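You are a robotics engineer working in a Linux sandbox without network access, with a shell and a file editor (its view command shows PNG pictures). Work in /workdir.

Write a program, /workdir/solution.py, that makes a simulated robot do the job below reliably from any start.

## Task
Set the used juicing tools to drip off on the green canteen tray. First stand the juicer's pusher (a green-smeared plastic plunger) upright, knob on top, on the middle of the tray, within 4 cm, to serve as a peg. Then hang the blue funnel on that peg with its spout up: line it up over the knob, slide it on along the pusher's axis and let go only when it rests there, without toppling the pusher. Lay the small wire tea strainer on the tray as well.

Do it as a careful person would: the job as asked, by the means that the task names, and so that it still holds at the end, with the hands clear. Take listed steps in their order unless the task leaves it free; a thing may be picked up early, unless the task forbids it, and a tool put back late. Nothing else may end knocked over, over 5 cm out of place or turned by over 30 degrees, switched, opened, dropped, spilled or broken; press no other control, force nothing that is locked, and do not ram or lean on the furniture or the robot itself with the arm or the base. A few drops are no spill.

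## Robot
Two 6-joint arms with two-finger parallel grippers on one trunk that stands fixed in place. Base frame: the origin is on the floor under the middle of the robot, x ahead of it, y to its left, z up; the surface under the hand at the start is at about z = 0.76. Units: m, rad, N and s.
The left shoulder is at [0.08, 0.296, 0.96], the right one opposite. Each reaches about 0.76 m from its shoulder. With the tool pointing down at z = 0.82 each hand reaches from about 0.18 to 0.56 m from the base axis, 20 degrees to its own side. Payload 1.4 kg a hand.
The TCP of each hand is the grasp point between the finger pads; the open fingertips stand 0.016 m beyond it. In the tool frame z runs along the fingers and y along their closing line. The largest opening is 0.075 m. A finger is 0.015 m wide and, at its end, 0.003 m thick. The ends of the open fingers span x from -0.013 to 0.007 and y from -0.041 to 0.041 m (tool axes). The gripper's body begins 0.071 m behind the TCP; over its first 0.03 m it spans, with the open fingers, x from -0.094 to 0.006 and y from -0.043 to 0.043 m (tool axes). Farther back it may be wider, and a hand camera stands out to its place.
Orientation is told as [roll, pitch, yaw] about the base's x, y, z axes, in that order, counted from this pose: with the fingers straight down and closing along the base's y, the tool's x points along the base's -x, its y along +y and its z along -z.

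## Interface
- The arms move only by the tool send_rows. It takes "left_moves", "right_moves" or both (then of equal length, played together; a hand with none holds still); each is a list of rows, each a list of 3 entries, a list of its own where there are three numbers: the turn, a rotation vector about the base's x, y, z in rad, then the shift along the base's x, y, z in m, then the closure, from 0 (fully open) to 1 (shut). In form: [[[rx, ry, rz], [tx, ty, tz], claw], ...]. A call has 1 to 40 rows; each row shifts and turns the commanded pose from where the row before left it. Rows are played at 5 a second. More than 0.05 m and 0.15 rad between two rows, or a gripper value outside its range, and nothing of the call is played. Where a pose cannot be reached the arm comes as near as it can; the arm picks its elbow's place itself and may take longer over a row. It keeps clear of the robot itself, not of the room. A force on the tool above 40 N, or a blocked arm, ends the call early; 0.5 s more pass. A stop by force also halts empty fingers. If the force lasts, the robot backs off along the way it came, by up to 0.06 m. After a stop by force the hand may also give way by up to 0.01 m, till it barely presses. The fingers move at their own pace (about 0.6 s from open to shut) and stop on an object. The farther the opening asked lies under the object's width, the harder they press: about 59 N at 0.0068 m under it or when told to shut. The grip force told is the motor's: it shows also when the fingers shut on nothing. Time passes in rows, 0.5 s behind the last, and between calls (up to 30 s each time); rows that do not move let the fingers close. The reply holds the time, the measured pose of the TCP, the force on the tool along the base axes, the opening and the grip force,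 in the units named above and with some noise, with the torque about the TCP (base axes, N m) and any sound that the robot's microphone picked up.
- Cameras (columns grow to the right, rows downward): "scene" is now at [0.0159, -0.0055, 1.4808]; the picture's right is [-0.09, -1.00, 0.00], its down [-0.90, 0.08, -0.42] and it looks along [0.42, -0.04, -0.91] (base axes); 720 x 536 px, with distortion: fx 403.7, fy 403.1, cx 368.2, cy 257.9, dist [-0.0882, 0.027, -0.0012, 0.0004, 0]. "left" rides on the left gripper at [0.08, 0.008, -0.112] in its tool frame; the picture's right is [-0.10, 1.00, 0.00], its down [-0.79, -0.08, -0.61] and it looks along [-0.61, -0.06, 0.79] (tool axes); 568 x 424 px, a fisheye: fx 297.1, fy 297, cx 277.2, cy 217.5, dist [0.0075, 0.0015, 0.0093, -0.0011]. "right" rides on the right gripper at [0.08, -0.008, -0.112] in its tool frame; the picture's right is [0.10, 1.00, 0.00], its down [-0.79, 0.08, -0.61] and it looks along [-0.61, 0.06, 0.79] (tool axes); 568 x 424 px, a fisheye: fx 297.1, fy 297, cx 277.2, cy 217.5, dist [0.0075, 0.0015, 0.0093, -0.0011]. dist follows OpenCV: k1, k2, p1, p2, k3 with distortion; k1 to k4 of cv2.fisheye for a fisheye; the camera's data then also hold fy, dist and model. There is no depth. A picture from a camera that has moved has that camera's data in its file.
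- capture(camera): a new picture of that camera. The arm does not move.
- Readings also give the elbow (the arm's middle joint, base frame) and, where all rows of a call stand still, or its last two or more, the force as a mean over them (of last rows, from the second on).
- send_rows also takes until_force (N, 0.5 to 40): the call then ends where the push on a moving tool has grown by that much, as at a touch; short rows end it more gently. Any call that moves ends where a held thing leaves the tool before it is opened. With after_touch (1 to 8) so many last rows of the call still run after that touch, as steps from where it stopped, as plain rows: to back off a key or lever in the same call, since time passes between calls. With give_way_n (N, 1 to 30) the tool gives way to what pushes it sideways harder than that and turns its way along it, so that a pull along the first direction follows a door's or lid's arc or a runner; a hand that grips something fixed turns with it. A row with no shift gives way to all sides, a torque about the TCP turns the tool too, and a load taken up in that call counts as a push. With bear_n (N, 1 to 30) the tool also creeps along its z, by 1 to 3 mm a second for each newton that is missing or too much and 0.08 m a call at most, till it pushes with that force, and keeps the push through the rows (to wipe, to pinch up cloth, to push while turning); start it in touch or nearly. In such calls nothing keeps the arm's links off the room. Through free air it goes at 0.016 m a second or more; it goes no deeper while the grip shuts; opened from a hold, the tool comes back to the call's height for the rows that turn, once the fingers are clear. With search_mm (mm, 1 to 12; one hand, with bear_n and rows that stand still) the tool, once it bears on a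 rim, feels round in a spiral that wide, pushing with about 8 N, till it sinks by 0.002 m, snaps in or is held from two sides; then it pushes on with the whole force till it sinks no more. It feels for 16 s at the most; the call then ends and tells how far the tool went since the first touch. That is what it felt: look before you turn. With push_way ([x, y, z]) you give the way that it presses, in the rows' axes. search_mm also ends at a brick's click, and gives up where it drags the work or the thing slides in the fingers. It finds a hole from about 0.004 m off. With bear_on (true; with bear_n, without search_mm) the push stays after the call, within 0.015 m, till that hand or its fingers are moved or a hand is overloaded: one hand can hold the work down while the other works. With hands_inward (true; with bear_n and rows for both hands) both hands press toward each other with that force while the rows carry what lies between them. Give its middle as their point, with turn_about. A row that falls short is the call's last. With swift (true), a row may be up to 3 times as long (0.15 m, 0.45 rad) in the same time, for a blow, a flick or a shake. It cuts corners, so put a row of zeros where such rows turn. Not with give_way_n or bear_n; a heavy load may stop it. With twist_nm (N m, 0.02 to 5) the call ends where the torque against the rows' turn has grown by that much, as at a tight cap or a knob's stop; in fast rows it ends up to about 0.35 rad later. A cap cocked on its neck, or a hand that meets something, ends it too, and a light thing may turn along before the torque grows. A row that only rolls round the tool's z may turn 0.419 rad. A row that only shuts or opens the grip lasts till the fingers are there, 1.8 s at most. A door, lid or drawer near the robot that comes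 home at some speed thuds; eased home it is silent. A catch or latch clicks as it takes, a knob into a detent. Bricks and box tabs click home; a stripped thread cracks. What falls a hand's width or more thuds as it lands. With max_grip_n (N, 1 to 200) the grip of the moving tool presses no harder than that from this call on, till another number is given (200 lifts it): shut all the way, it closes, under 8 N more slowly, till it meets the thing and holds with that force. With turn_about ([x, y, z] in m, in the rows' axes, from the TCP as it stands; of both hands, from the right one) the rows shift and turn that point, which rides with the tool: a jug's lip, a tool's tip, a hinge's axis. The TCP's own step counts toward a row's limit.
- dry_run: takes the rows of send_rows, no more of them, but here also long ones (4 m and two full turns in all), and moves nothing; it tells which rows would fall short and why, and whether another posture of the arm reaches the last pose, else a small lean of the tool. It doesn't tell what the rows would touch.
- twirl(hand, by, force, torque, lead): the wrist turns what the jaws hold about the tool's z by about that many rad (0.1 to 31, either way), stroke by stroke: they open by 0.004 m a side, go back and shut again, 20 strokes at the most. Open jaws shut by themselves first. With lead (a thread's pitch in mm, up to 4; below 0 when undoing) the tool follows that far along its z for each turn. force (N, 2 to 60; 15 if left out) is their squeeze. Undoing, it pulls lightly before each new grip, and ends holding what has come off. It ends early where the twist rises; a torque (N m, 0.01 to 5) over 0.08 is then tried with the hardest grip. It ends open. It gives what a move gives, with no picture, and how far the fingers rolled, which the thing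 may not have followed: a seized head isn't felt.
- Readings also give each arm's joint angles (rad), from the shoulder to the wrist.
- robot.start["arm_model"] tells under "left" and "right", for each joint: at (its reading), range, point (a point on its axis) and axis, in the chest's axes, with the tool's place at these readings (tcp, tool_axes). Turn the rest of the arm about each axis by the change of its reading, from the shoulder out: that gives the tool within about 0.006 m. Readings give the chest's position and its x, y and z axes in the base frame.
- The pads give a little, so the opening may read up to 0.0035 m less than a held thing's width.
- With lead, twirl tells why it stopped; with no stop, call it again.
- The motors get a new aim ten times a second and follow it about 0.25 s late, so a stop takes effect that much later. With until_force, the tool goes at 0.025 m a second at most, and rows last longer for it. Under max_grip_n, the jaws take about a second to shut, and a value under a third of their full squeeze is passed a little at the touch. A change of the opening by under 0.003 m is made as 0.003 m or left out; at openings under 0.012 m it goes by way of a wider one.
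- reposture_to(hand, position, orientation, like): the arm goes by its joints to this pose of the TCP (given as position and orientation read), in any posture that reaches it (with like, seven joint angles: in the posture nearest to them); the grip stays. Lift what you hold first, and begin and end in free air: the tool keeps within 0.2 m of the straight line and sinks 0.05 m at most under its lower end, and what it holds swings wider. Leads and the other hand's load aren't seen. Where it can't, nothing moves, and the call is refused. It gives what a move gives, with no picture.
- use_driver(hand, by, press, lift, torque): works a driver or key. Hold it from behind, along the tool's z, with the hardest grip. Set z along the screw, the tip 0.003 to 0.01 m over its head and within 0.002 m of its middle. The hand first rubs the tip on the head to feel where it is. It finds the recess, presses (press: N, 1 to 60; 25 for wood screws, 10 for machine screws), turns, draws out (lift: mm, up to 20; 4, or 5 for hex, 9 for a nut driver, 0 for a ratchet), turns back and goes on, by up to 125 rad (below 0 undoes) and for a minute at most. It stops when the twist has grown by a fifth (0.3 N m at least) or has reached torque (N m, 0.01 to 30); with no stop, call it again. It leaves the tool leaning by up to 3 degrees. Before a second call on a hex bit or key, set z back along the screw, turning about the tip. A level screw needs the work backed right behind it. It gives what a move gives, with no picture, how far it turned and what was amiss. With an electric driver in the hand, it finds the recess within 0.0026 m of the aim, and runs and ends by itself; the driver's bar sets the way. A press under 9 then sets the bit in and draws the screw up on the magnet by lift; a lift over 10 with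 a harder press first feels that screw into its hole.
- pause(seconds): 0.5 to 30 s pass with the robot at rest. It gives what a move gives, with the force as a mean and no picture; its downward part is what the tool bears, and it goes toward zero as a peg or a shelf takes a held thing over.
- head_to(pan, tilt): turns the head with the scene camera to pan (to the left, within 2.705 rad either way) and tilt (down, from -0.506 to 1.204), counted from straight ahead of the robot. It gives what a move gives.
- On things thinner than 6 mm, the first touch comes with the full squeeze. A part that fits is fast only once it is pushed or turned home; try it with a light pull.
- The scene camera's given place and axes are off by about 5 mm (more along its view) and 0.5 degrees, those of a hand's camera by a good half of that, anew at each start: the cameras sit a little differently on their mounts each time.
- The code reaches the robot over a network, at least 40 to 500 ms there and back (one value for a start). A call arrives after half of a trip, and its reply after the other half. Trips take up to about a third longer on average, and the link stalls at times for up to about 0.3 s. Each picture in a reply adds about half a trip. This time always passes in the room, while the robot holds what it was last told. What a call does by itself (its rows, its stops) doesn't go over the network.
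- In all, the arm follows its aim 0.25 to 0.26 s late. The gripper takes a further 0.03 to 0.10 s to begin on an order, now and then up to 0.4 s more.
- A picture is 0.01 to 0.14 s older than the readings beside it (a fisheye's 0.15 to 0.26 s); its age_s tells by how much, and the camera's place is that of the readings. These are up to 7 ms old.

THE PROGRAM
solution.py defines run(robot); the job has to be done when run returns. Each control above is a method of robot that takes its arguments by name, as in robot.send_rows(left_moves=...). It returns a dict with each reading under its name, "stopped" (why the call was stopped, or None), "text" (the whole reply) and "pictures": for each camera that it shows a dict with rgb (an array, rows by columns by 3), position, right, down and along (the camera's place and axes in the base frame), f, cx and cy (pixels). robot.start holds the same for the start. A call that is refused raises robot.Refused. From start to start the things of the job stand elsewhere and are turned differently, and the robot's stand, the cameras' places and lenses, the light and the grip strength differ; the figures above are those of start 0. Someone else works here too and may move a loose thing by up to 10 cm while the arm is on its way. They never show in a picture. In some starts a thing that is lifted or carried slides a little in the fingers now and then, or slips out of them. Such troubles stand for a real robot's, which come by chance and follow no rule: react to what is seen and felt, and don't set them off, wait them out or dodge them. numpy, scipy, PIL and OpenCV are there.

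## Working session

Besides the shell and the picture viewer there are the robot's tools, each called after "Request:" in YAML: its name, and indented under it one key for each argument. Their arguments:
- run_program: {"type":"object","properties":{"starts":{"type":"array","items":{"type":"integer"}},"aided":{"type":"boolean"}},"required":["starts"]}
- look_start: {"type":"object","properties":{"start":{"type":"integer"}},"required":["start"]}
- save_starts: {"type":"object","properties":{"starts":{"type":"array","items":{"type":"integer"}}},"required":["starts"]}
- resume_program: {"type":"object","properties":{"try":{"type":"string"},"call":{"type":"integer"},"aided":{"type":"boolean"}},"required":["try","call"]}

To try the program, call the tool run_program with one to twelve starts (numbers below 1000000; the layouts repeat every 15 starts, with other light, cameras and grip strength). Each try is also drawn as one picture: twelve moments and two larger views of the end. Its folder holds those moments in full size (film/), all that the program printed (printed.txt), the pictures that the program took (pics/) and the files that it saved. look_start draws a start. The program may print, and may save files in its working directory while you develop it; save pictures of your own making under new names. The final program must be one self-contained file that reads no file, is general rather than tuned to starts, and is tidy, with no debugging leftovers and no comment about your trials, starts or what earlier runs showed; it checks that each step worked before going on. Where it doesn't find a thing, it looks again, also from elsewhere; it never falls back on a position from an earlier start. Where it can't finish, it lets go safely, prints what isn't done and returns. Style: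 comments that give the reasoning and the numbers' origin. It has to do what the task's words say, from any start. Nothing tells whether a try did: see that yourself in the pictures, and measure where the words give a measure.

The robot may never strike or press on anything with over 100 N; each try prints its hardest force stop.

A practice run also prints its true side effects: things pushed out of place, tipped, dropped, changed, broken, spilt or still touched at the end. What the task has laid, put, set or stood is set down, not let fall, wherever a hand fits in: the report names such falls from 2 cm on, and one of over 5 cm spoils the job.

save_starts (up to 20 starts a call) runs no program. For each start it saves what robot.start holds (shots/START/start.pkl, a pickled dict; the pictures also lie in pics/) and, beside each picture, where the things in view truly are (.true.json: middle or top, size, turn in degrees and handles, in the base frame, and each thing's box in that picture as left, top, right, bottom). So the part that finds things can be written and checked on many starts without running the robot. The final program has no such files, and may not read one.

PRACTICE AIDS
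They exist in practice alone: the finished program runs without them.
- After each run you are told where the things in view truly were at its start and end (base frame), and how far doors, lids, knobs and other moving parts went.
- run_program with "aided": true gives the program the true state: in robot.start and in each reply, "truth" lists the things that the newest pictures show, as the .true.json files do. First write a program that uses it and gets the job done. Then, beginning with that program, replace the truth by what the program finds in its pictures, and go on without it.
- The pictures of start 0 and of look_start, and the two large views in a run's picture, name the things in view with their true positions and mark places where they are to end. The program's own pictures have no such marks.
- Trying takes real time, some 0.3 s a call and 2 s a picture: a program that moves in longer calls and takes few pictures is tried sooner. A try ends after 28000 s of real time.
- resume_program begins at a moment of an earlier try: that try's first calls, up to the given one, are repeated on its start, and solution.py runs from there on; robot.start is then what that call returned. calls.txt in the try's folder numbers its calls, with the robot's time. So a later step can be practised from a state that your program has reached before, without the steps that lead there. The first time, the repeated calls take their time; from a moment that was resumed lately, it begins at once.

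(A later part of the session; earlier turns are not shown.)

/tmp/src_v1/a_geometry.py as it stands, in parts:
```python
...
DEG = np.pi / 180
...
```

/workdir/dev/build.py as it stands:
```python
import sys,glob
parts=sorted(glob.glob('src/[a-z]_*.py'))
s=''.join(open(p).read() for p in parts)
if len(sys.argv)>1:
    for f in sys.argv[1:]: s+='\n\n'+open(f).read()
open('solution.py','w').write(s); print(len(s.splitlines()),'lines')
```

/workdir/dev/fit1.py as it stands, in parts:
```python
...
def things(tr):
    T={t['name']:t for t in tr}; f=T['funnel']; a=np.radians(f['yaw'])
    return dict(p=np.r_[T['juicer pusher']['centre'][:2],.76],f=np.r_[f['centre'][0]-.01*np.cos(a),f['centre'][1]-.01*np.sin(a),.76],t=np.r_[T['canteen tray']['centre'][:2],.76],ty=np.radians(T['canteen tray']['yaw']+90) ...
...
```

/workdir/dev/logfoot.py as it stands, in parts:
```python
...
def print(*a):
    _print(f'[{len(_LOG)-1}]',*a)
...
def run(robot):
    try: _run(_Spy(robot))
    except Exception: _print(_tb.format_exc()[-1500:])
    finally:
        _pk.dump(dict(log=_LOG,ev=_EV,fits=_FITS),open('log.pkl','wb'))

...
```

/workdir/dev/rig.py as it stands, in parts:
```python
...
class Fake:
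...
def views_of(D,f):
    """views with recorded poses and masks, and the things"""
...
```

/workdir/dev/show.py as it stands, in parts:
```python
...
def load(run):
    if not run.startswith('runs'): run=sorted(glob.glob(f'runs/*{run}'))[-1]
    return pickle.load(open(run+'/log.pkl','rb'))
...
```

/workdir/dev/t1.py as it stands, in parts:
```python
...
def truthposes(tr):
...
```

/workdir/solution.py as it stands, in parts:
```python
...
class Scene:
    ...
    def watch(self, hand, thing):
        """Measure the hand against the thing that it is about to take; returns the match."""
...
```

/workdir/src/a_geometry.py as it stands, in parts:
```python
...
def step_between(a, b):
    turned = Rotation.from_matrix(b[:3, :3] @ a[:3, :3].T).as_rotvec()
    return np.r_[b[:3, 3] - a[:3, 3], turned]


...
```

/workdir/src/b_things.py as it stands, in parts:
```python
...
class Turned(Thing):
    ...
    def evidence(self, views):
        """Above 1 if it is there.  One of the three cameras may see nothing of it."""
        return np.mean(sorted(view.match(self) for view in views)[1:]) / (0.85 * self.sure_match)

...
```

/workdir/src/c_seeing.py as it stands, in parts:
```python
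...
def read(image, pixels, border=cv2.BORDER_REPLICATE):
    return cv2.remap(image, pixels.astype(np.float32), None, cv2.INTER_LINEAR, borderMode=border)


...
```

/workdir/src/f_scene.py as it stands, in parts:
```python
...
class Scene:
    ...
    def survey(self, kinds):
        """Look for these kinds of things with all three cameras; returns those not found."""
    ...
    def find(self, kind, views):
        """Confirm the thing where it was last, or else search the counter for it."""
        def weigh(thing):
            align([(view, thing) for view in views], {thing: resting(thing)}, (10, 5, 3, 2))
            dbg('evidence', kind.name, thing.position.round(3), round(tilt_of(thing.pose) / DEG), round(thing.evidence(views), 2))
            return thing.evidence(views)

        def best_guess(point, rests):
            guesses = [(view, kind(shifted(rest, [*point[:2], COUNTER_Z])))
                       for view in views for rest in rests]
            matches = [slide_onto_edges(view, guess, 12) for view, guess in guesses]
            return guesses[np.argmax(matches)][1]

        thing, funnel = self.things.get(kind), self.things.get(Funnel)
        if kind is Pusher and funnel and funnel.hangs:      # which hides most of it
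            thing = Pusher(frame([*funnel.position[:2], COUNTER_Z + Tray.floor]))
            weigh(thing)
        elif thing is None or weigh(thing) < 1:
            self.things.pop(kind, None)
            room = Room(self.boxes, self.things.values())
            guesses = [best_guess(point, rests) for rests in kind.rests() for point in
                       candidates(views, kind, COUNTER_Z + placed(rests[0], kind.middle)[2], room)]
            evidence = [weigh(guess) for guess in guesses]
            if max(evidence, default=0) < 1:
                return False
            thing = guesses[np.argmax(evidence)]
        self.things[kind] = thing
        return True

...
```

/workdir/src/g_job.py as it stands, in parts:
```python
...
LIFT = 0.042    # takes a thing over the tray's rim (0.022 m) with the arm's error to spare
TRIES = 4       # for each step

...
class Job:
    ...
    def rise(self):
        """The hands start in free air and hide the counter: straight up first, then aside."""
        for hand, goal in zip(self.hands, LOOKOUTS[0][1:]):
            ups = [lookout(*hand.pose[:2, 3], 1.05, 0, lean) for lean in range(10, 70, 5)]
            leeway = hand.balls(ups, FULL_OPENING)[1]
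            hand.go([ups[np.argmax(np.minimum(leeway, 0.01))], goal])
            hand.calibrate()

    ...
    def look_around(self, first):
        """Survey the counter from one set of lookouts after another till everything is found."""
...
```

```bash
            if not self.scene.watch(hand, thing):
                raise Setback(f"the {thing.name} is not where it was")
            hand.settle(approach(thing, grip, share), 0.005 if share else 0.0015)
        hand.set_opening(0)
        dbg('width', hand.opening)
        if abs(hand.opening - thing.grip_width) > 0.006:
            raise Setback(f"the fingers have missed the {thing.name}")
        hand.load, hand.grip = thing, inv(thing.pose) @ hand.pose

    def put(self, hand, base, places, heights):
        """Carry the load over its place and bring it straight down, lining it up anew at each of
        the heights.  Returns once touch and sight agree that it rests there."""
        load = hand.load
        clear, place = self.best_place(hand, load, hand.grip, base, places, heights[0])
        dbg('place', round(clear, 3), step_between(np.eye(4), place).round(3))
        if clear < -0.01:
            raise Setback(f"the {load.name} has turned too far in the fingers")
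        self.travel(hand, shifted(base.pose @ place, heights[0] * UP) @ hand.grip)
        for _ in range(3):
            for height in heights:
                self.scene.follow(hand, base)
                hand.settle(shifted(base.pose @ place, height * UP) @ hand.grip,
                            0.003 if height > heights[-1] else 0.0015)
            touched = hand.lower(load.position[2] - (base.pose @ place)[2, 3], 0.006)
            self.scene.follow(hand, base)
            miss = step_between(base.pose @ place, load.pose)
            dbg('rests', touched, (miss * [1e3, 1e3, 1e3, 57, 57, 57]).round(1))
            # The pusher rights itself from up to 15 degrees, and the cone centres the funnel.
            if touched and norm(miss[:3] / [0.012, 0.012, 0.008]) < 1 and norm(miss[3:5]) < 8 * DEG:
                load.pose = frame([*load.position[:2], (base.pose @ place)[2, 3]],
                                  (base.pose @ place)[:3, :3])
                return
            hand.settle(shifted(hand.pose, heights[0] * UP), 0.005)
        raise Setback(f"the {load.name} does not come to rest in its place")

    def put_back(self, hand, origin):
        """Set the load down where it was taken; failing that, below where it is."""
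        with suppress(Setback):
            self.travel(hand, shifted(origin, LIFT * UP) @ hand.grip)
        with suppress(Setback):
            hand.lower(hand.load.cloud()[:, 2].min() - COUNTER_Z, 0.03)

    def move(self, thing, base, places, heights):
        """Move the thing to one of the places on the base.  The hand ends empty, come what may."""
        hand, grip = self.choose(thing, base, places, heights[0])
        try:
            self.pick(hand, thing, grip)
            origin = thing.pose
            hand.settle(shifted(hand.pose, LIFT * UP), 0.005)
            self.scene.follow(hand, base)
            self.put(hand, base, places, heights)
        except Setback:
            if hand.load:
                with suppress(Setback):
                    hand.set_opening(0)     # a fresh reading of what is between the fingers
                if hand.opening > thing.grip_width / 2:
                    self.put_back(hand, origin)
                else:
                    del self.things[type(thing)]
            raise
        finally:
            hand.load = None
            hand.set_opening(thing.opening)
            hand.withdraw()

    # -- The steps

    def stand_pusher(self):
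        self.move(self.things[Pusher], self.things[Tray], spun(frame(Tray.floor * UP), 10),
                  (0.035, 0.018))

    def hang_funnel(self):
        # At the first height the rim is 0.03 m above the knob; at the next the knob is in the cone.
        self.move(self.things[Funnel], self.things[Pusher], spun(frame(Funnel.seat * UP), 10),
                  (0.09, 0.045, 0.018))

    def lay_strainer(self):
        """Anywhere on the tray's flat floor, clear of the funnel and its tab (radius 0.076 m)."""
        strainer, tray = self.things[Strainer], self.things[Tray]
        spots = grid(np.arange(-6, 7) * 0.015, np.arange(-10, 11) * 0.015, [Tray.floor])
        places = np.array([shifted(pose, spot) for pose in spun(np.eye(4), 15) for spot in spots])
        points = np.array([placed(place, strainer.skin)[:, :2] for place in places])
        fits = ((np.abs(points) < Tray.half_floor - 0.008).all((1, 2))
                & (norm(points, axis=2).min(1) > 0.085))
        self.move(strainer, tray, places[fits], (0.035, 0.018))

    def open_steps(self):
        """The steps not seen to be done, in order, each with whether it can be done now."""
        tray, pusher, funnel, strainer = map(self.things.get, (Tray, Pusher, Funnel, Strainer))
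        hangs = bool(pusher and funnel and funnel.hangs)
        # 0.04 m are allowed; 0.01 m of that is kept for what hanging the funnel may add.
        stands = (pusher and pusher.round
                  and norm((pusher.position - tray.position)[:2]) < (0.04 if hangs else 0.03))
        lies = strainer and tray.margin(strainer.cloud()) > -0.015
        steps = [(self.stand_pusher, stands, pusher and not hangs),
                 (self.hang_funnel, hangs, funnel and stands), (self.lay_strainer, lies, strainer)]
        return {step: bool(possible) for step, done, possible in steps if not done}

    def do(self):
        tries, setbacks = dict.fromkeys(self.steps, 0), 0
        self.rise()
        while True:
            # The same lookouts would repeat a wrong finding, so a setback changes them.
            self.look_around(setbacks % len(LOOKOUTS))
            setbacks = setbacks and 0
            step = next((step for step, possible in self.open_steps().items()
                         if possible and tries[step] < TRIES), None)
            if step is None:
                return
            tries[step] += 1
            try:
                step()
            except Setback as setback:
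                print(f"Could not {self.steps[step]} yet: {setback}")
                setbacks = tries[step] - 1


def run(robot):
    job = Job(robot)
    try:
        job.do()
    except (Setback, robot.Refused) as trouble:
        print("Giving up:", trouble)
    left = [job.steps[step] for step in job.open_steps()]
    print("Not done: " + "; ".join(left) if left else "Done: all three tools are on the tray.")
E
python3 - <<'E'
s=open('/workdir/dev/logfoot.py').read()
if '_support' not in s: open('/workdir/dev/logfoot.py','w').write(s+'\n'+open('/workdir/dev/support.py').read())
E
cat > dev/t7.py <<'E'
exec(open('dev/rig.py').read())
def dbg(*a):
    if '-v' in sys.argv or a[0]!='evidence': print('   ',*a)
Fake.Refused=Exception
for run in sorted(glob.glob('runs/'+sys.argv[1])):
    D=load(run); f=D['fits'][0]; job,V=views_of(D,f); job.things.clear()
    for h in job.hands: h.error=np.eye(4); h.calibrate()
    t0=time.time(); miss=job.scene.survey([Funnel,Pusher,Strainer]); T=truthposes(D['log'][f['call']][2]['truth'])
    print(run,miss,' '.join(f"{t.name[0]}{(1e3*(t.position-T[t.name][:3,3])).round(0)}" for t in job.things.values() if t.name in T),round(time.time()-t0,1))
    job.move=lambda thing,base,places,heights:job.choose(thing,base,places,heights[0])
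    for s in(job.stand_pusher,job.hang_funnel,job.lay_strainer):
        t0=time.time()
        try: s(); print('      ',round(time.time()-t0,1),'s')
        except (KeyError,Setback) as e: print('   !!',repr(e))
        if s==job.stand_pusher: job.things[Pusher].pose=frame([*job.things[Tray].position[:2],.764])
        if s==job.hang_funnel: job.things[Funnel].pose=frame([*job.things[Tray].position[:2],.764+.0875])
E
python3 dev/t7.py '006_start6' -v
```

```text
    lid [-0.052  0.438] 8470
    evidence funnel [0.499 0.235 0.76 ] 0 1.73
    evidence funnel [ 0.715 -0.161  0.76 ] 0 0.29
    evidence funnel [0.469 0.218 0.815] 113 0.79
    evidence funnel [ 0.579 -0.338  0.815] 113 0.57
    evidence funnel [ 0.686 -0.091  0.815] 113 0.74
    evidence funnel [ 0.591 -0.312  0.851] 0 0.36
    evidence funnel [0.431 0.204 0.852] 0 0.54
    evidence funnel [0.385 0.065 0.851] 0 0.41
    evidence funnel [ 0.596 -0.007  0.852] 0 0.38
    evidence pusher [0.736 0.203 0.76 ] 0 1.54
    evidence pusher [0.487 0.262 0.76 ] 0 0.64
    evidence pusher [0.836 0.515 0.76 ] 0 0.45
    evidence pusher [0.633 0.168 0.76 ] 0 0.75
    evidence pusher [0.719 0.51  0.76 ] 0 0.66
    evidence pusher [0.716 0.2   0.783] 84 1.0
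    evidence pusher [0.542 0.268 0.783] 84 0.67
    evidence pusher [0.597 0.387 0.783] 84 0.34
    evidence pusher [0.547 0.152 0.783] 84 0.86
    evidence pusher [0.423 0.26  0.783] 84 0.55
    evidence strainer [0.328 0.318 0.76 ] 0 1.06
    evidence strainer [0.826 0.471 0.76 ] 0 -0.01
    evidence strainer [0.877 0.384 0.76 ] 0 -0.39
    evidence strainer [0.538 0.137 0.76 ] 0 0.28
    evidence strainer [0.752 0.611 0.76 ] 0 -0.27
runs/006_start6 [] f[-0.  1.  0.] p[0. 4. 0.] s[-0.  0.  0.] 7.8
    plan left 0.032 0.056 lean 70 head 0
       0.5 s
    plan left 0.058 0.032 lean 55 head 20
       1.1 s
    plan left 0.041 0.03 lean 20 head 87
       0.5 s
```

```bash
cd /workdir && cat > dev/t9.py <<'E'
"""fresh search in recorded surveys: evidence of true and best false hypotheses"""
exec(open('dev/rig.py').read())
from multiprocessing import Pool
cv2.setNumThreads(1); Fake.Refused=Exception
EV=[]
def dbg(*a):
    if a[0]=='evidence': EV.append(a[1:])
def truth_at(D,call):
    T={}
    for i in range(call+1): T.update(truthposes(D['log'][i][2].get('truth',[])))
    return T
def one(run):
    D=load(run); last=-99; out=[]
    for f in D['fits']:
        if f['tag']!='survey': continue
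        if f['call']-last<4: last=f['call']; continue
        last=f['call']
        job,V=views_of(D,f); job.things.clear(); EV.clear(); T=truth_at(D,f['call'])
        for h in job.hands: h.error=np.eye(4)
        miss=job.scene.survey([Funnel,Pusher,Strainer]); line=f"{run[5:]} {f['call']}"
        for n in('funnel','pusher','strainer'):
            good=lambda e:norm(e[1]-T[n][:3,3])<.015 and e[2]<30
            t=max([e[3] for e in EV if e[0]==n and good(e)],default=0); b=max([e for e in EV if e[0]==n and not good(e)],key=lambda e:e[3],default=(0,0,0,0))
            line+=f" {n[0]} {t:.2f}/{b[3]:.2f}"+('!' if t<max(1,b[3]) else ' ')
        if Strainer in job.things: line+=f" ang {step_between(T['strainer'],job.things[Strainer].pose)[5]/DEG:.0f}"
        out.append(line)
    return out
if __name__=='__main__':
    with Pool(2) as p: L=sum(p.map(one,sorted(glob.glob('runs/'+sys.argv[1]))),[])
    print('\n'.join(L))
E
time python3 dev/t9.py '006*'
```

```text
006_start1 7 f 1.75/0.87  p 1.59/0.83  s 1.50/0.84  ang -0
006_start1 61 f 1.75/0.86  p 1.49/0.83  s 1.51/0.90  ang 0
006_start1 115 f 1.80/1.03  p 1.22/0.00  s 1.46/0.71  ang 0
006_start1 155 f 1.81/1.02  p 1.17/0.00  s 1.71/0.71  ang 0
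006_start10 7 f 1.73/0.87  p 1.58/0.96  s 1.27/0.77  ang 0
006_start10 61 f 1.74/0.89  p 1.59/0.86  s 1.23/0.69  ang 0
006_start10 119 f 1.72/0.95  p 1.19/0.00  s 1.20/0.46  ang 0
006_start10 167 f 1.70/0.93  p 1.24/0.00  s 1.77/0.99  ang 1
006_start11 7 f 1.65/0.88  p 1.61/1.03  s 1.17/0.31  ang 0
006_start11 55 f 1.70/0.89  p 1.56/0.70  s 1.31/0.90  ang -0
006_start11 116 f 1.76/0.85  p 1.09/0.00  s 1.24/0.84  ang -0
006_start11 165 f 1.83/0.84  p 1.08/0.00  s 0.98/0.78!
006_start12 7 f 1.88/0.91  p 1.64/0.96  s 1.13/0.95  ang 7
006_start12 52 f 1.81/0.89  p 1.49/0.92  s 1.40/0.89  ang -0
006_start12 106 f 1.83/1.05  p 1.07/0.00  s 1.42/0.94  ang -0
006_start12 115 f 1.83/1.02  p 1.05/0.00  s 1.32/1.01  ang 0
006_start12 169 f 1.84/1.00  p 0.93/0.00! s 1.10/0.94  ang 1
006_start13 7 f 1.63/0.66  p 1.50/1.09  s 1.09/0.63  ang 0
006_start13 59 f 1.60/0.87  p 1.39/1.10  s 1.10/0.62  ang 0
006_start13 111 f 1.70/0.99  p 1.15/0.00  s 1.12/0.59  ang -0
006_start13 164 f 1.82/0.95  p 1.12/0.00  s 0.82/0.93!
006_start14 7 f 1.64/0.99  p 1.59/1.06  s 1.00/0.72  ang -0
006_start14 59 f 1.63/1.00  p 1.59/0.71  s 1.11/0.83  ang -0
006_start14 119 f 1.73/0.75  p 1.06/0.00  s 1.11/0.89  ang -0
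006_start14 172 f 1.78/0.75  p 1.05/0.00  s 1.77/0.82  ang -1
006_start6 7 f 1.73/0.80  p 1.53/0.99  s 1.06/0.38  ang 0
006_start6 61 f 1.70/0.81  p 1.52/0.69  s 0.91/0.60!
006_start7 7 f 1.74/0.81  p 1.50/1.15  s 1.14/0.77  ang -0
006_start7 69 f 1.76/0.79  p 1.53/1.11  s 1.56/0.89  ang -0
006_start7 78 f 1.79/1.01  p 1.53/1.20  s 1.32/0.92  ang -0
006_start7 134 f 1.79/0.89  p 1.10/0.00  s 1.26/0.79  ang -0
006_start8 7 f 1.69/0.96  p 1.67/1.04  s 1.22/0.95  ang -1
006_start8 61 f 1.69/0.97  p 1.54/1.18  s 1.40/0.73  ang -0
006_start8 122 f 1.90/0.86  p 1.13/0.00  s 1.39/0.49  ang -0
006_start8 166 f 1.86/0.86  p 0.96/0.00! s 1.06/1.02  ang -1
006_start9 7 f 1.68/0.86  p 1.44/1.14  s 1.30/0.43  ang 1
006_start9 60 f 1.67/1.01  p 1.43/1.10  s 1.21/0.85  ang 1
006_start9 115 f 1.80/1.11  p 0.78/0.00! s 1.19/0.84  ang 1
real	2m28.167s
user	4m17.736s
sys	0m1.099s
```

```bash
cd /workdir && cat > dev/ed.py <<'E'
def sub(path,old,new,count=1):
    import glob
    path=glob.glob(f'/workdir/src/{path}_*.py')[0]
    s=open(path).read(); assert s.count(old)>=1,(path,old); open(path,'w').write(s.replace(old,new,count))
E
python3 - <<'E'
exec(open('/workdir/dev/ed.py').read())
sub('b',"[1:]) / (0.85 * self.sure_match)","[1:]) / self.sure_match")
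sub('f',"elif thing is None or weigh(thing) < 1:","elif thing is None or weigh(thing) < 0.75:          # chance has only one try here")
sub('g','''            if not self.scene.watch(hand, thing):
''','''            if not self.scene.watch(hand, thing):
                del self.things[type(thing)]
''')
sub('g','''        tries, setbacks = dict.fromkeys(self.steps, 0), 0
        self.rise()
        while True:
            # The same lookouts would repeat a wrong finding, so a setback changes them.
            self.look_around(setbacks % len(LOOKOUTS))
            setbacks = setbacks and 0
''','''        tries, first = dict.fromkeys(self.steps, 0), 0
        self.rise()
        while True:
            self.look_around(first)
''')
sub('g','''                step()
            except Setback as setback:
                print(f"Could not {self.steps[step]} yet: {setback}")
                setbacks = tries[step] - 1
''','''                step()
                first = 0
            except Setback as setback:
                print(f"Could not {self.steps[step]} yet: {setback}")
                # The same lookouts might repeat a wrong finding, so repeated setbacks change them.
                first = (tries[step] - 1) % len(LOOKOUTS)
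''')
sub('g',"TRIES = 4 ","TRIES = 5 ")
E
python3 dev/build.py dev/logfoot.py && python3 -m pyflakes solution.py 2>/dev/null | head; python3 dev/t7.py '006_start[89]'
```

```text
1306 lines
    lid [-0.052  0.434] 11031
runs/006_start8 [] t[7. 3. 0.] f[9. 4. 0.] p[ 9.  3. -0.] s[ 8.  3. -0.] 7.7
    plan left 0.051 0.059 lean 55 head 10
       1.2 s
    plan right 0.046 0.059 lean 45 head 80
       1.5 s
    plan left 0.03 0.027 lean 10 head -91
       0.7 s
    lid [-0.056  0.432] 11446
runs/006_start9 [] t[ 5. -0. -0.] f[ 4. -0.  0.] p[ 5. -0.  0.] s[ 3. -2.  0.] 8.5
    plan left 0.042 0.055 lean 60 head 20
       1.2 s
    plan left 0.045 0.031 lean 60 head 20
       1.9 s
    plan left 0.028 0.027 lean 10 head -89
       0.7 s
```

Request:
run_program:
  starts: [15,16,17,18,19,20,21,22,23,24,25,26]
  aided: true

```text
start 15: the program ran to its end; ended at 268 s after 176 calls; force stops 0; side effects: none; picture: runs/007_start15/film.png
truly, at the start (base frame, m): juicer pusher middle [0.542, 0.148, 0.833], turned -156.0 degrees; serving tray top [0.39, -0.14, 0.764], turned -90.0 degrees; funnel middle [0.37, 0.17, 0.822], turned -90.0 degrees; tea strainer middle [0.243, 0.203, 0.784], turned 95.0 degrees; right juicer latch middle [0.439, 0.283, 0.89], turned to 0.0 degrees (shut 0.0, open 28.0); juicer strainer middle [0.49, 0.361, 0.889], turned -90.0 degrees; juicer lid middle [0.462, 0.367, 0.947], turned -90.0 degrees; juicer middle [0.484, 0.367, 0.835], turned -90.0 degrees; juicer cord middle [0.632, 0.269, 0.775]; canteen tray middle [0.39, -0.14, 0.771], turned -90.0 degrees; pulp lump middle [0.358, 0.351, 0.795], turned 160.0 degrees; pulp box middle [0.356, 0.367, 0.805], turned -90.0 degrees; cup sealer middle [0.352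, -0.507, 0.97], turned -90.0 degrees; plastic cup middle [0.635, 0.014, 0.884], turned 75.0 degrees; plastic cup middle [0.635, 0.014, 0.914], turned 75.0 degrees; sealer drawer middle [0.316, -0.512, 0.822], slid to 0.0 (shut 0.0, open 0.125)
truly, at the end (base frame, m): juicer pusher middle [0.391, -0.145, 0.837], turned 144.0 degrees; serving tray top [0.39, -0.14, 0.764], turned -90.0 degrees; funnel middle [0.381, -0.148, 0.914], turned -160.0 degrees; tea strainer middle [0.359, 0.005, 0.788], turned -165.0 degrees; juicer lid middle [0.462, 0.367, 0.947], turned -90.0 degrees; right juicer latch middle [0.439, 0.283, 0.89], turned to 0.0 degrees (shut 0.0, open 28.0); left juicer latch middle [0.439, 0.451, 0.89], turned to 0.0 degrees (shut 0.0, open 28.0); pulp lump middle [0.358, 0.351, 0.795], turned 160.0 degrees; pulp box middle [0.356, 0.367, 0.805], turned -90.0 degrees; pulp lump middle [0.355, 0.371, 0.792], turned 99.0 degrees; film roll middle [0.356, -0.512, 1.152], turned to -0.0 degrees (shut 0.0, open 360.0); cup sealer middle [0.352, -0.507, 0.97], turned -90.0 degrees; sealer plate middle [0.341, -0.512, 0.944], slid to -0.0 (shut 0.0, open 0.026); juicer strainer middle [0.49, 0.361, 0.889], turned -90.0 degrees; pulp lump middle [0.358, 0.379, 0.78], turned -89.0 degrees; yellow power lead middle [0.395, 0.63, 1.003]
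truly, parts that move: right juicer latch turns from 0 (shut) to 28 (open) degrees: 0 at the start, 0 to 0 on the way, 0 at the end; sealer drawer slides from 0 (shut) to 125 (open) mm: 0 at the start, 0 to 0 on the way, 0 at the end; sealer power switch turns from -10 (shut) to 10 (open) degrees: -10 at the start, -10 to -10 on the way, -10 at the end; left juicer latch turns from 0 (shut) to 28 (open) degrees: 0 at the start, 0 to 0 on the way, 0 at the end; film roll turns from 0 (shut) to 360 (open) degrees: -0 at the start, -0 to -0 on the way, -0 at the end; sealer plate slides from 0 (shut) to 26 (open) mm: -0 at the start, -0 to -0 on the way, -0 at the end; tool drawer slides from 0 (shut) to 340 (open) mm: 0 at the start, 0 to 0 on the way, 0 at the end; golden syrup bottle flip lid turns from 0 (shut) to 150 (open) degrees: -0 at the start, -0 to -0 on the way, -0 at the end
[176] Done: all three tools are on the tray.

start 16: the program ran to its end; ended at 246 s after 177 calls; force stops 0; side effects: none; picture: runs/007_start16/film.png
truly, at the start (base frame, m): juicer pusher middle [0.694, 0.216, 0.833], turned 151.0 degrees; serving tray top [0.44, -0.09, 0.764], turned -90.0 degrees; funnel middle [0.413, 0.222, 0.822], turned -90.0 degrees; tea strainer middle [0.299, 0.314, 0.784], turned -84.0 degrees; pulp lump middle [0.408, 0.401, 0.795], turned 160.0 degrees; pulp lump middle [0.409, 0.4, 0.779], turned -39.0 degrees; pulp lump middle [0.405, 0.421, 0.792], turned 99.0 degrees; pulp box middle [0.406, 0.417, 0.805], turned -90.0 degrees; right juicer latch middle [0.489, 0.333, 0.89], turned to 0.0 degrees (shut 0.0, open 28.0); canteen tray middle [0.44, -0.09, 0.771], turned -90.0 degrees; pulp lump middle [0.408, 0.429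, 0.78], turned -89.0 degrees; pulp lump middle [0.437, 0.429, 0.797], turned -149.0 degrees; pulp lump middle [0.437, 0.433, 0.782], turned 10.0 degrees; juicer lid middle [0.512, 0.417, 0.947], turned -90.0 degrees; sealer drawer middle [0.366, -0.462, 0.822], slid to 0.0 (shut 0.0, open 0.125); cup sealer middle [0.402, -0.457, 0.97], turned -90.0 degrees
truly, at the end (base frame, m): juicer pusher middle [0.444, -0.098, 0.837], turned 151.0 degrees; serving tray top [0.44, -0.09, 0.764], turned -90.0 degrees; funnel middle [0.434, -0.102, 0.914], turned -150.0 degrees; tea strainer middle [0.408, 0.037, 0.788], turned -151.0 degrees; film roll middle [0.406, -0.462, 1.152], turned to -0.0 degrees (shut 0.0, open 360.0); sealer plate middle [0.391, -0.462, 0.944], slid to -0.0 (shut 0.0, open 0.026); cup sealer middle [0.402, -0.457, 0.97], turned -90.0 degrees; juicer lid middle [0.512, 0.417, 0.947], turned -90.0 degrees; right juicer latch middle [0.489, 0.333, 0.89], turned to 0.0 degrees (shut 0.0, open 28.0); pulp lump middle [0.408, 0.401, 0.795], turned 160.0 degrees; pulp lump middle [0.405, 0.421, 0.792], turned 99.0 degrees; sealer power switch middle [0.336, -0.547, 1.006], turned to -10.0 degrees (shut -10.0, open 10.0); pulp box middle [0.406, 0.417, 0.805], turned -90.0 degrees; left juicer latch middle [0.489, 0.501, 0.89], turned to 0.0 degrees (shut 0.0, open 28.0); pulp lump middle [0.409, 0.4, 0.779], turned -39.0 degrees; pulp lump middle [0.408, 0.429, 0.78], turned -89.0 degrees
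truly, parts that move: right juicer latch turns from 0 (shut) to 28 (open) degrees: 0 at the start, 0 to 0 on the way, 0 at the end; sealer drawer slides from 0 (shut) to 125 (open) mm: 0 at the start, 0 to 0 on the way, 0 at the end; left juicer latch turns from 0 (shut) to 28 (open) degrees: 0 at the start, 0 to 0 on the way, 0 at the end; film roll turns from 0 (shut) to 360 (open) degrees: -0 at the start, -0 to -0 on the way, -0 at the end; sealer power switch turns from -10 (shut) to 10 (open) degrees: -10 at the start, -10 to -10 on the way, -10 at the end; sealer plate slides from 0 (shut) to 26 (open) mm: -0 at the start, -0 to -0 on the way, -0 at the end; tool drawer slides from 0 (shut) to 340 (open) mm: 0 at the start, 0 to 0 on the way, 0 at the end; golden syrup bottle flip lid turns from 0 (shut) to 150 (open) degrees: -0 at the start, -0 to -0 on the way, -0 at the end
[177] Done: all three tools are on the tray.

start 17: the program ran to its end; ended at 388 s after 248 calls; force stops 0; side effects: juicer pusher tipped; picture: runs/007_start17/film.png
truly, at the start (base frame, m): juicer pusher middle [0.652, 0.178, 0.833], turned 76.0 degrees; serving tray top [0.49, -0.14, 0.764], turned -90.0 degrees; funnel middle [0.491, 0.176, 0.822], turned -33.0 degrees; tea strainer middle [0.338, 0.186, 0.784], turned 98.0 degrees; pulp lump middle [0.458, 0.351, 0.795], turned 160.0 degrees; pulp lump middle [0.455, 0.371, 0.792], turned 99.0 degrees; pulp lump middle [0.459, 0.35, 0.779], turned -39.0 degrees; pulp box middle [0.456, 0.367, 0.805], turned -90.0 degrees; pulp lump middle [0.458, 0.379, 0.78], turned -89.0 degrees; pulp lump middle [0.488, 0.349, 0.789], turned -108.0 degrees; pulp lump middle [0.487, 0.379, 0.797], turned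 -149.0 degrees; sealer drawer middle [0.416, -0.512, 0.822], slid to 0.0 (shut 0.0, open 0.125); canteen tray middle [0.49, -0.14, 0.771], turned -90.0 degrees; sealer plate middle [0.441, -0.512, 0.944], slid to -0.0 (shut 0.0, open 0.026); pulp lump middle [0.487, 0.383, 0.782], turned 10.0 degrees; cup sealer middle [0.452, -0.507, 0.97], turned -90.0 degrees
truly, at the end (base frame, m): juicer pusher middle [0.505, -0.162, 0.794], turned 41.0 degrees; funnel middle [0.467, -0.121, 0.849], turned -107.0 degrees; tea strainer middle [0.463, 0.004, 0.788], turned -166.0 degrees; right juicer latch middle [0.539, 0.283, 0.89], turned to 0.0 degrees (shut 0.0, open 28.0); pulp lump middle [0.458, 0.351, 0.795], turned 160.0 degrees; juicer lid middle [0.562, 0.367, 0.947], turned -90.0 degrees; pulp lump middle [0.455, 0.371, 0.792], turned 99.0 degrees; canteen tray middle [0.49, -0.14, 0.771], turned -90.0 degrees; pulp box middle [0.456, 0.367, 0.805], turned -90.0 degrees; pulp lump middle [0.459, 0.35, 0.779], turned -39.0 degrees; pulp lump middle [0.487, 0.383, 0.782], turned 10.0 degrees; juicer strainer middle [0.59, 0.361, 0.889], turned -90.0 degrees; sealer plate middle [0.441, -0.512, 0.944], slid to -0.0 (shut 0.0, open 0.026); cup sealer middle [0.452, -0.507, 0.97], turned -90.0 degrees; juicer middle [0.584, 0.367, 0.835], turned -90.0 degrees
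truly, parts that move: sealer drawer slides from 0 (shut) to 125 (open) mm: 0 at the start, 0 to 0 on the way, 0 at the end; sealer plate slides from 0 (shut) to 26 (open) mm: -0 at the start, -0 to -0 on the way, -0 at the end; right juicer latch turns from 0 (shut) to 28 (open) degrees: 0 at the start, 0 to 0 on the way, 0 at the end; film roll turns from 0 (shut) to 360 (open) degrees: -0 at the start, -0 to -0 on the way, -0 at the end; left juicer latch turns from 0 (shut) to 28 (open) degrees: 0 at the start, 0 to 0 on the way, 0 at the end; sealer power switch turns from -10 (shut) to 10 (open) degrees: -10 at the start, -10 to -10 on the way, -10 at the end; tool drawer slides from 0 (shut) to 340 (open) mm: 0 at the start, 0 to 0 on the way, 0 at the end; golden syrup bottle flip lid turns from 0 (shut) to 150 (open) degrees: -0 at the start, -0 to -0 on the way, -0 at the end
[124] Could not hang the funnel on the pusher yet: the pusher is not where it was
[135] Could not stand the pusher on the middle of the tray yet: the pusher is not where it was
[157] Not found: pusher
[248] Not found: pusher
[248] Not done: stand the pusher on the middle of the tray; hang the funnel on the pusher

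start 18: the program ran to its end; ended at 417 s after 288 calls; force stops 0; side effects: funnel tipped; funnel was dropped, not set down; picture: runs/007_start18/film.png
truly, at the start (base frame, m): juicer pusher middle [0.704, 0.177, 0.833], turned -106.0 degrees; serving tray top [0.49, -0.14, 0.764], turned -90.0 degrees; funnel middle [0.484, 0.17, 0.822], turned 175.0 degrees; tea strainer middle [0.33, 0.194, 0.784], turned -94.0 degrees; pulp lump middle [0.458, 0.351, 0.795], turned 160.0 degrees; pulp lump middle [0.455, 0.371, 0.792], turned 99.0 degrees; pulp lump middle [0.459, 0.35, 0.779], turned -39.0 degrees; pulp box middle [0.456, 0.367, 0.805], turned -90.0 degrees; pulp lump middle [0.488, 0.349, 0.789], turned -108.0 degrees; canteen tray middle [0.49, -0.14, 0.771], turned -90.0 degrees; sealer drawer middle [0.416, -0.512, 0.822], slid to 0.0 (shut 0.0, open 0.125); sealer plate middle [0.441, -0.512, 0.944], slid to -0.0 (shut 0.0, open 0.026); cup sealer middle [0.452, -0.507, 0.97], turned -90.0 degrees; right juicer latch middle [0.539, 0.283, 0.89], turned to 0.0 degrees (shut 0.0, open 28.0); juicer lid middle [0.562, 0.367, 0.947], turned -90.0 degrees; left juicer latch middle [0.539, 0.451, 0.89], turned to 0.0 degrees (shut 0.0, open 28.0)
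truly, at the end (base frame, m): juicer pusher middle [0.496, -0.142, 0.837], turned -121.0 degrees; serving tray top [0.49, -0.14, 0.764], turned -90.0 degrees; funnel middle [0.334, -0.268, 0.789], turned 106.0 degrees; tea strainer middle [0.464, -0.01, 0.788], turned -16.0 degrees; juicer lid middle [0.562, 0.367, 0.947], turned -90.0 degrees; right juicer latch middle [0.539, 0.283, 0.89], turned to 0.0 degrees (shut 0.0, open 28.0); pulp lump middle [0.458, 0.351, 0.795], turned 160.0 degrees; pulp lump middle [0.455, 0.371, 0.792], turned 99.0 degrees; pulp box middle [0.456, 0.367, 0.805], turned -90.0 degrees; left juicer latch middle [0.539, 0.451, 0.89], turned to 0.0 degrees (shut 0.0, open 28.0); pulp lump middle [0.458, 0.379, 0.78], turned -89.0 degrees; film roll middle [0.456, -0.512, 1.152], turned to -0.0 degrees (shut 0.0, open 360.0); sealer plate middle [0.441, -0.512, 0.944], slid to -0.0 (shut 0.0, open 0.026); cup sealer middle [0.452, -0.507, 0.97], turned -90.0 degrees; pulp lump middle [0.487, 0.383, 0.782], turned 10.0 degrees; yellow power lead middle [0.495, 0.63, 1.003]
truly, parts that move: sealer drawer slides from 0 (shut) to 125 (open) mm: 0 at the start, 0 to 0 on the way, 0 at the end; sealer plate slides from 0 (shut) to 26 (open) mm: -0 at the start, -0 to -0 on the way, -0 at the end; right juicer latch turns from 0 (shut) to 28 (open) degrees: 0 at the start, 0 to 0 on the way, 0 at the end; left juicer latch turns from 0 (shut) to 28 (open) degrees: 0 at the start, 0 to 0 on the way, 0 at the end; film roll turns from 0 (shut) to 360 (open) degrees: -0 at the start, -0 to -0 on the way, -0 at the end; sealer power switch turns from -10 (shut) to 10 (open) degrees: -10 at the start, -10 to -10 on the way, -10 at the end; golden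 syrup bottle flip lid turns from 0 (shut) to 150 (open) degrees: -0 at the start, -0 to -0 on the way, -0 at the end; tool drawer slides from 0 (shut) to 340 (open) mm: 0 at the start, 0 to 0 on the way, 0 at the end
[140] Could not hang the funnel on the pusher yet: the pusher is not where it was
[210] Could not hang the funnel on the pusher yet: neither hand can move the funnel
[216] Could not hang the funnel on the pusher yet: neither hand can move the funnel
[224] Could not hang the funnel on the pusher yet: neither hand can move the funnel
[232] Could not hang the funnel on the pusher yet: neither hand can move the funnel
[288] Not done: hang the funnel on the pusher

start 19: the program ran to its end; ended at 258 s after 201 calls; force stops 0; side effects: none; picture: runs/007_start19/film.png
truly, at the start (base frame, m): juicer pusher middle [0.627, 0.179, 0.833], turned -175.0 degrees; serving tray top [0.44, -0.14, 0.764], turned -90.0 degrees; funnel middle [0.411, 0.183, 0.822], turned -95.0 degrees; tea strainer middle [0.275, 0.307, 0.784], turned 92.0 degrees; pulp lump middle [0.405, 0.371, 0.792], turned 99.0 degrees; pulp box middle [0.406, 0.367, 0.805], turned -90.0 degrees; right juicer latch middle [0.489, 0.283, 0.89], turned to 0.0 degrees (shut 0.0, open 28.0); pulp lump middle [0.408, 0.379, 0.78], turned -89.0 degrees; canteen tray middle [0.44, -0.14, 0.771], turned -90.0 degrees; sealer plate middle [0.391, -0.512, 0.944], slid to -0.0 (shut 0.0, open 0.026); sealer drawer middle [0.366, -0.512, 0.822], slid to 0.0 (shut 0.0, open 0.125); cup sealer middle [0.402, -0.507, 0.97], turned -90.0 degrees; juicer lid middle [0.512, 0.367, 0.947], turned -90.0 degrees; juicer middle [0.534, 0.367, 0.835], turned -90.0 degrees; juicer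 strainer middle [0.54, 0.361, 0.889], turned -90.0 degrees; tool drawer middle [0.438, 0.2, 0.647], slid to 0.0 (shut 0.0, open 0.34)
truly, at the end (base frame, m): juicer pusher middle [0.441, -0.147, 0.837], turned 126.0 degrees; serving tray top [0.44, -0.14, 0.764], turned -90.0 degrees; funnel middle [0.431, -0.149, 0.914], turned -164.0 degrees; tea strainer middle [0.438, -0.004, 0.788], turned -16.0 degrees; juicer lid middle [0.512, 0.367, 0.947], turned -90.0 degrees; right juicer latch middle [0.489, 0.283, 0.89], turned to 0.0 degrees (shut 0.0, open 28.0); pulp lump middle [0.408, 0.351, 0.795], turned 160.0 degrees; pulp lump middle [0.405, 0.371, 0.792], turned 99.0 degrees; pulp box middle [0.406, 0.367, 0.805], turned -90.0 degrees; film roll middle [0.406, -0.512, 1.152], turned to -0.0 degrees (shut 0.0, open 360.0); left juicer latch middle [0.489, 0.451, 0.89], turned to 0.0 degrees (shut 0.0, open 28.0); pulp lump middle [0.408, 0.379, 0.78], turned -89.0 degrees; sealer plate middle [0.391, -0.512, 0.944], slid to -0.0 (shut 0.0, open 0.026); cup sealer middle [0.402, -0.507, 0.97], turned -90.0 degrees; juicer strainer middle [0.54, 0.361, 0.889], turned -90.0 degrees; pulp lump middle [0.437, 0.383, 0.782], turned 10.0 degrees
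truly, parts that move: right juicer latch turns from 0 (shut) to 28 (open) degrees: 0 at the start, 0 to 0 on the way, 0 at the end; sealer plate slides from 0 (shut) to 26 (open) mm: -0 at the start, -0 to -0 on the way, -0 at the end; sealer drawer slides from 0 (shut) to 125 (open) mm: 0 at the start, 0 to 0 on the way, 0 at the end; tool drawer slides from 0 (shut) to 340 (open) mm: 0 at the start, 0 to 0 on the way, 0 at the end; left juicer latch turns from 0 (shut) to 28 (open) degrees: 0 at the start, 0 to 0 on the way, 0 at the end; sealer power switch turns from -10 (shut) to 10 (open) degrees: -10 at the start, -10 to -10 on the way, -10 at the end; film roll turns from 0 (shut) to 360 (open) degrees: -0 at the start, -0 to -0 on the way, -0 at the end; golden syrup bottle flip lid turns from 0 (shut) to 150 (open) degrees: -0 at the start, -0 to -0 on the way, -0 at the end
[201] Done: all three tools are on the tray.

start 20: the program ran to its end; ended at 329 s after 273 calls; force stops 0; side effects: funnel tipped; picture: runs/007_start20/film.png
truly, at the start (base frame, m): juicer pusher middle [0.67, 0.2, 0.833], turned 9.0 degrees; serving tray top [0.44, -0.09, 0.764], turned -90.0 degrees; funnel middle [0.426, 0.241, 0.822], turned 177.0 degrees; tea strainer middle [0.3, 0.26, 0.784], turned -90.0 degrees; canteen tray middle [0.44, -0.09, 0.771], turned -90.0 degrees; pulp lump middle [0.405, 0.421, 0.792], turned 99.0 degrees; pulp box middle [0.406, 0.417, 0.805], turned -90.0 degrees; right juicer latch middle [0.489, 0.333, 0.89], turned to 0.0 degrees (shut 0.0, open 28.0); pulp lump middle [0.408, 0.429, 0.78], turned -89.0 degrees; juicer lid middle [0.512, 0.417, 0.947], turned -90.0 degrees; sealer drawer middle [0.366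, -0.462, 0.822], slid to 0.0 (shut 0.0, open 0.125); cup sealer middle [0.402, -0.457, 0.97], turned -90.0 degrees; juicer middle [0.534, 0.417, 0.835], turned -90.0 degrees; juicer strainer middle [0.54, 0.411, 0.889], turned -90.0 degrees; tool drawer middle [0.438, 0.25, 0.647], slid to 0.0 (shut 0.0, open 0.34); plastic cup middle [0.541, 0.554, 0.823], turned 110.0 degrees
truly, at the end (base frame, m): juicer pusher middle [0.448, -0.089, 0.837], turned -34.0 degrees; serving tray top [0.44, -0.09, 0.764], turned -90.0 degrees; funnel middle [0.592, -0.268, 0.794], turned 28.0 degrees; tea strainer middle [0.418, 0.042, 0.788], turned -2.0 degrees; juicer lid middle [0.512, 0.417, 0.947], turned -90.0 degrees; film roll middle [0.406, -0.462, 1.152], turned to -0.0 degrees (shut 0.0, open 360.0); right juicer latch middle [0.489, 0.333, 0.89], turned to 0.0 degrees (shut 0.0, open 28.0); sealer plate middle [0.391, -0.462, 0.944], slid to -0.0 (shut 0.0, open 0.026); cup sealer middle [0.402, -0.457, 0.97], turned -90.0 degrees; pulp lump middle [0.408, 0.401, 0.795], turned 160.0 degrees; pulp lump middle [0.405, 0.421, 0.792], turned 99.0 degrees; pulp box middle [0.406, 0.417, 0.805], turned -90.0 degrees; left juicer latch middle [0.489, 0.501, 0.89], turned to 0.0 degrees (shut 0.0, open 28.0); pulp lump middle [0.409, 0.4, 0.779], turned -39.0 degrees; pulp lump middle [0.408, 0.429, 0.78], turned -89.0 degrees; sealer power switch middle [0.336, -0.547, 1.006], turned to -10.0 degrees (shut -10.0, open 10.0)
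truly, parts that move: right juicer latch turns from 0 (shut) to 28 (open) degrees: 0 at the start, 0 to 0 on the way, 0 at the end; sealer drawer slides from 0 (shut) to 125 (open) mm: 0 at the start, 0 to 0 on the way, 0 at the end; tool drawer slides from 0 (shut) to 340 (open) mm: 0 at the start, 0 to 0 on the way, 0 at the end; film roll turns from 0 (shut) to 360 (open) degrees: -0 at the start, -0 to -0 on the way, -0 at the end; left juicer latch turns from 0 (shut) to 28 (open) degrees: 0 at the start, 0 to 0 on the way, 0 at the end; sealer power switch turns from -10 (shut) to 10 (open) degrees: -10 at the start, -10 to -10 on the way, -10 at the end; sealer plate slides from 0 (shut) to 26 (open) mm: -0 at the start, -0 to -0 on the way, -0 at the end; golden syrup bottle flip lid turns from 0 (shut) to 150 (open) degrees: -0 at the start, -0 to -0 on the way, -0 at the end
[132] Could not hang the funnel on the pusher yet: the pusher is not where it was
[184] Could not hang the funnel on the pusher yet: neither hand can move the funnel
[190] Could not hang the funnel on the pusher yet: neither hand can move the funnel
[198] Could not hang the funnel on the pusher yet: neither hand can move the funnel
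[206] Could not hang the funnel on the pusher yet: neither hand can move the funnel
[217] Could not lay the strainer on the tray yet: the strainer is not where it was
[273] Not done: hang the funnel on the pusher

start 21: the program ran to its end; ended at 518 s after 303 calls; force stops 0; side effects: none; picture: runs/007_start21/film.png
truly, at the start (base frame, m): juicer pusher middle [0.736, 0.2, 0.833], turned 17.0 degrees; serving tray top [0.49, -0.09, 0.764], turned -90.0 degrees; funnel middle [0.508, 0.229, 0.822], turned -32.0 degrees; tea strainer middle [0.329, 0.365, 0.784], turned -93.0 degrees; canteen tray middle [0.49, -0.09, 0.771], turned -90.0 degrees; pulp lump middle [0.455, 0.421, 0.792], turned 99.0 degrees; pulp box middle [0.456, 0.417, 0.805], turned -90.0 degrees; pulp lump middle [0.458, 0.429, 0.78], turned -89.0 degrees; right juicer latch middle [0.539, 0.333, 0.89], turned to 0.0 degrees (shut 0.0, open 28.0); sealer drawer middle [0.416, -0.462, 0.822], slid to 0.0 (shut 0.0, open 0.125); sealer plate middle [0.441, -0.462, 0.944], slid to -0.0 (shut 0.0, open 0.026); cup sealer middle [0.452, -0.457, 0.97], turned -90.0 degrees; juicer lid middle [0.562, 0.417, 0.947], turned -90.0 degrees; juicer middle [0.584, 0.417, 0.835], turned -90.0 degrees; juicer strainer middle [0.59, 0.411, 0.889], turned -90.0 degrees; tool drawer middle [0.488, 0.25, 0.647], slid to 0.0 (shut 0.0, open 0.34)
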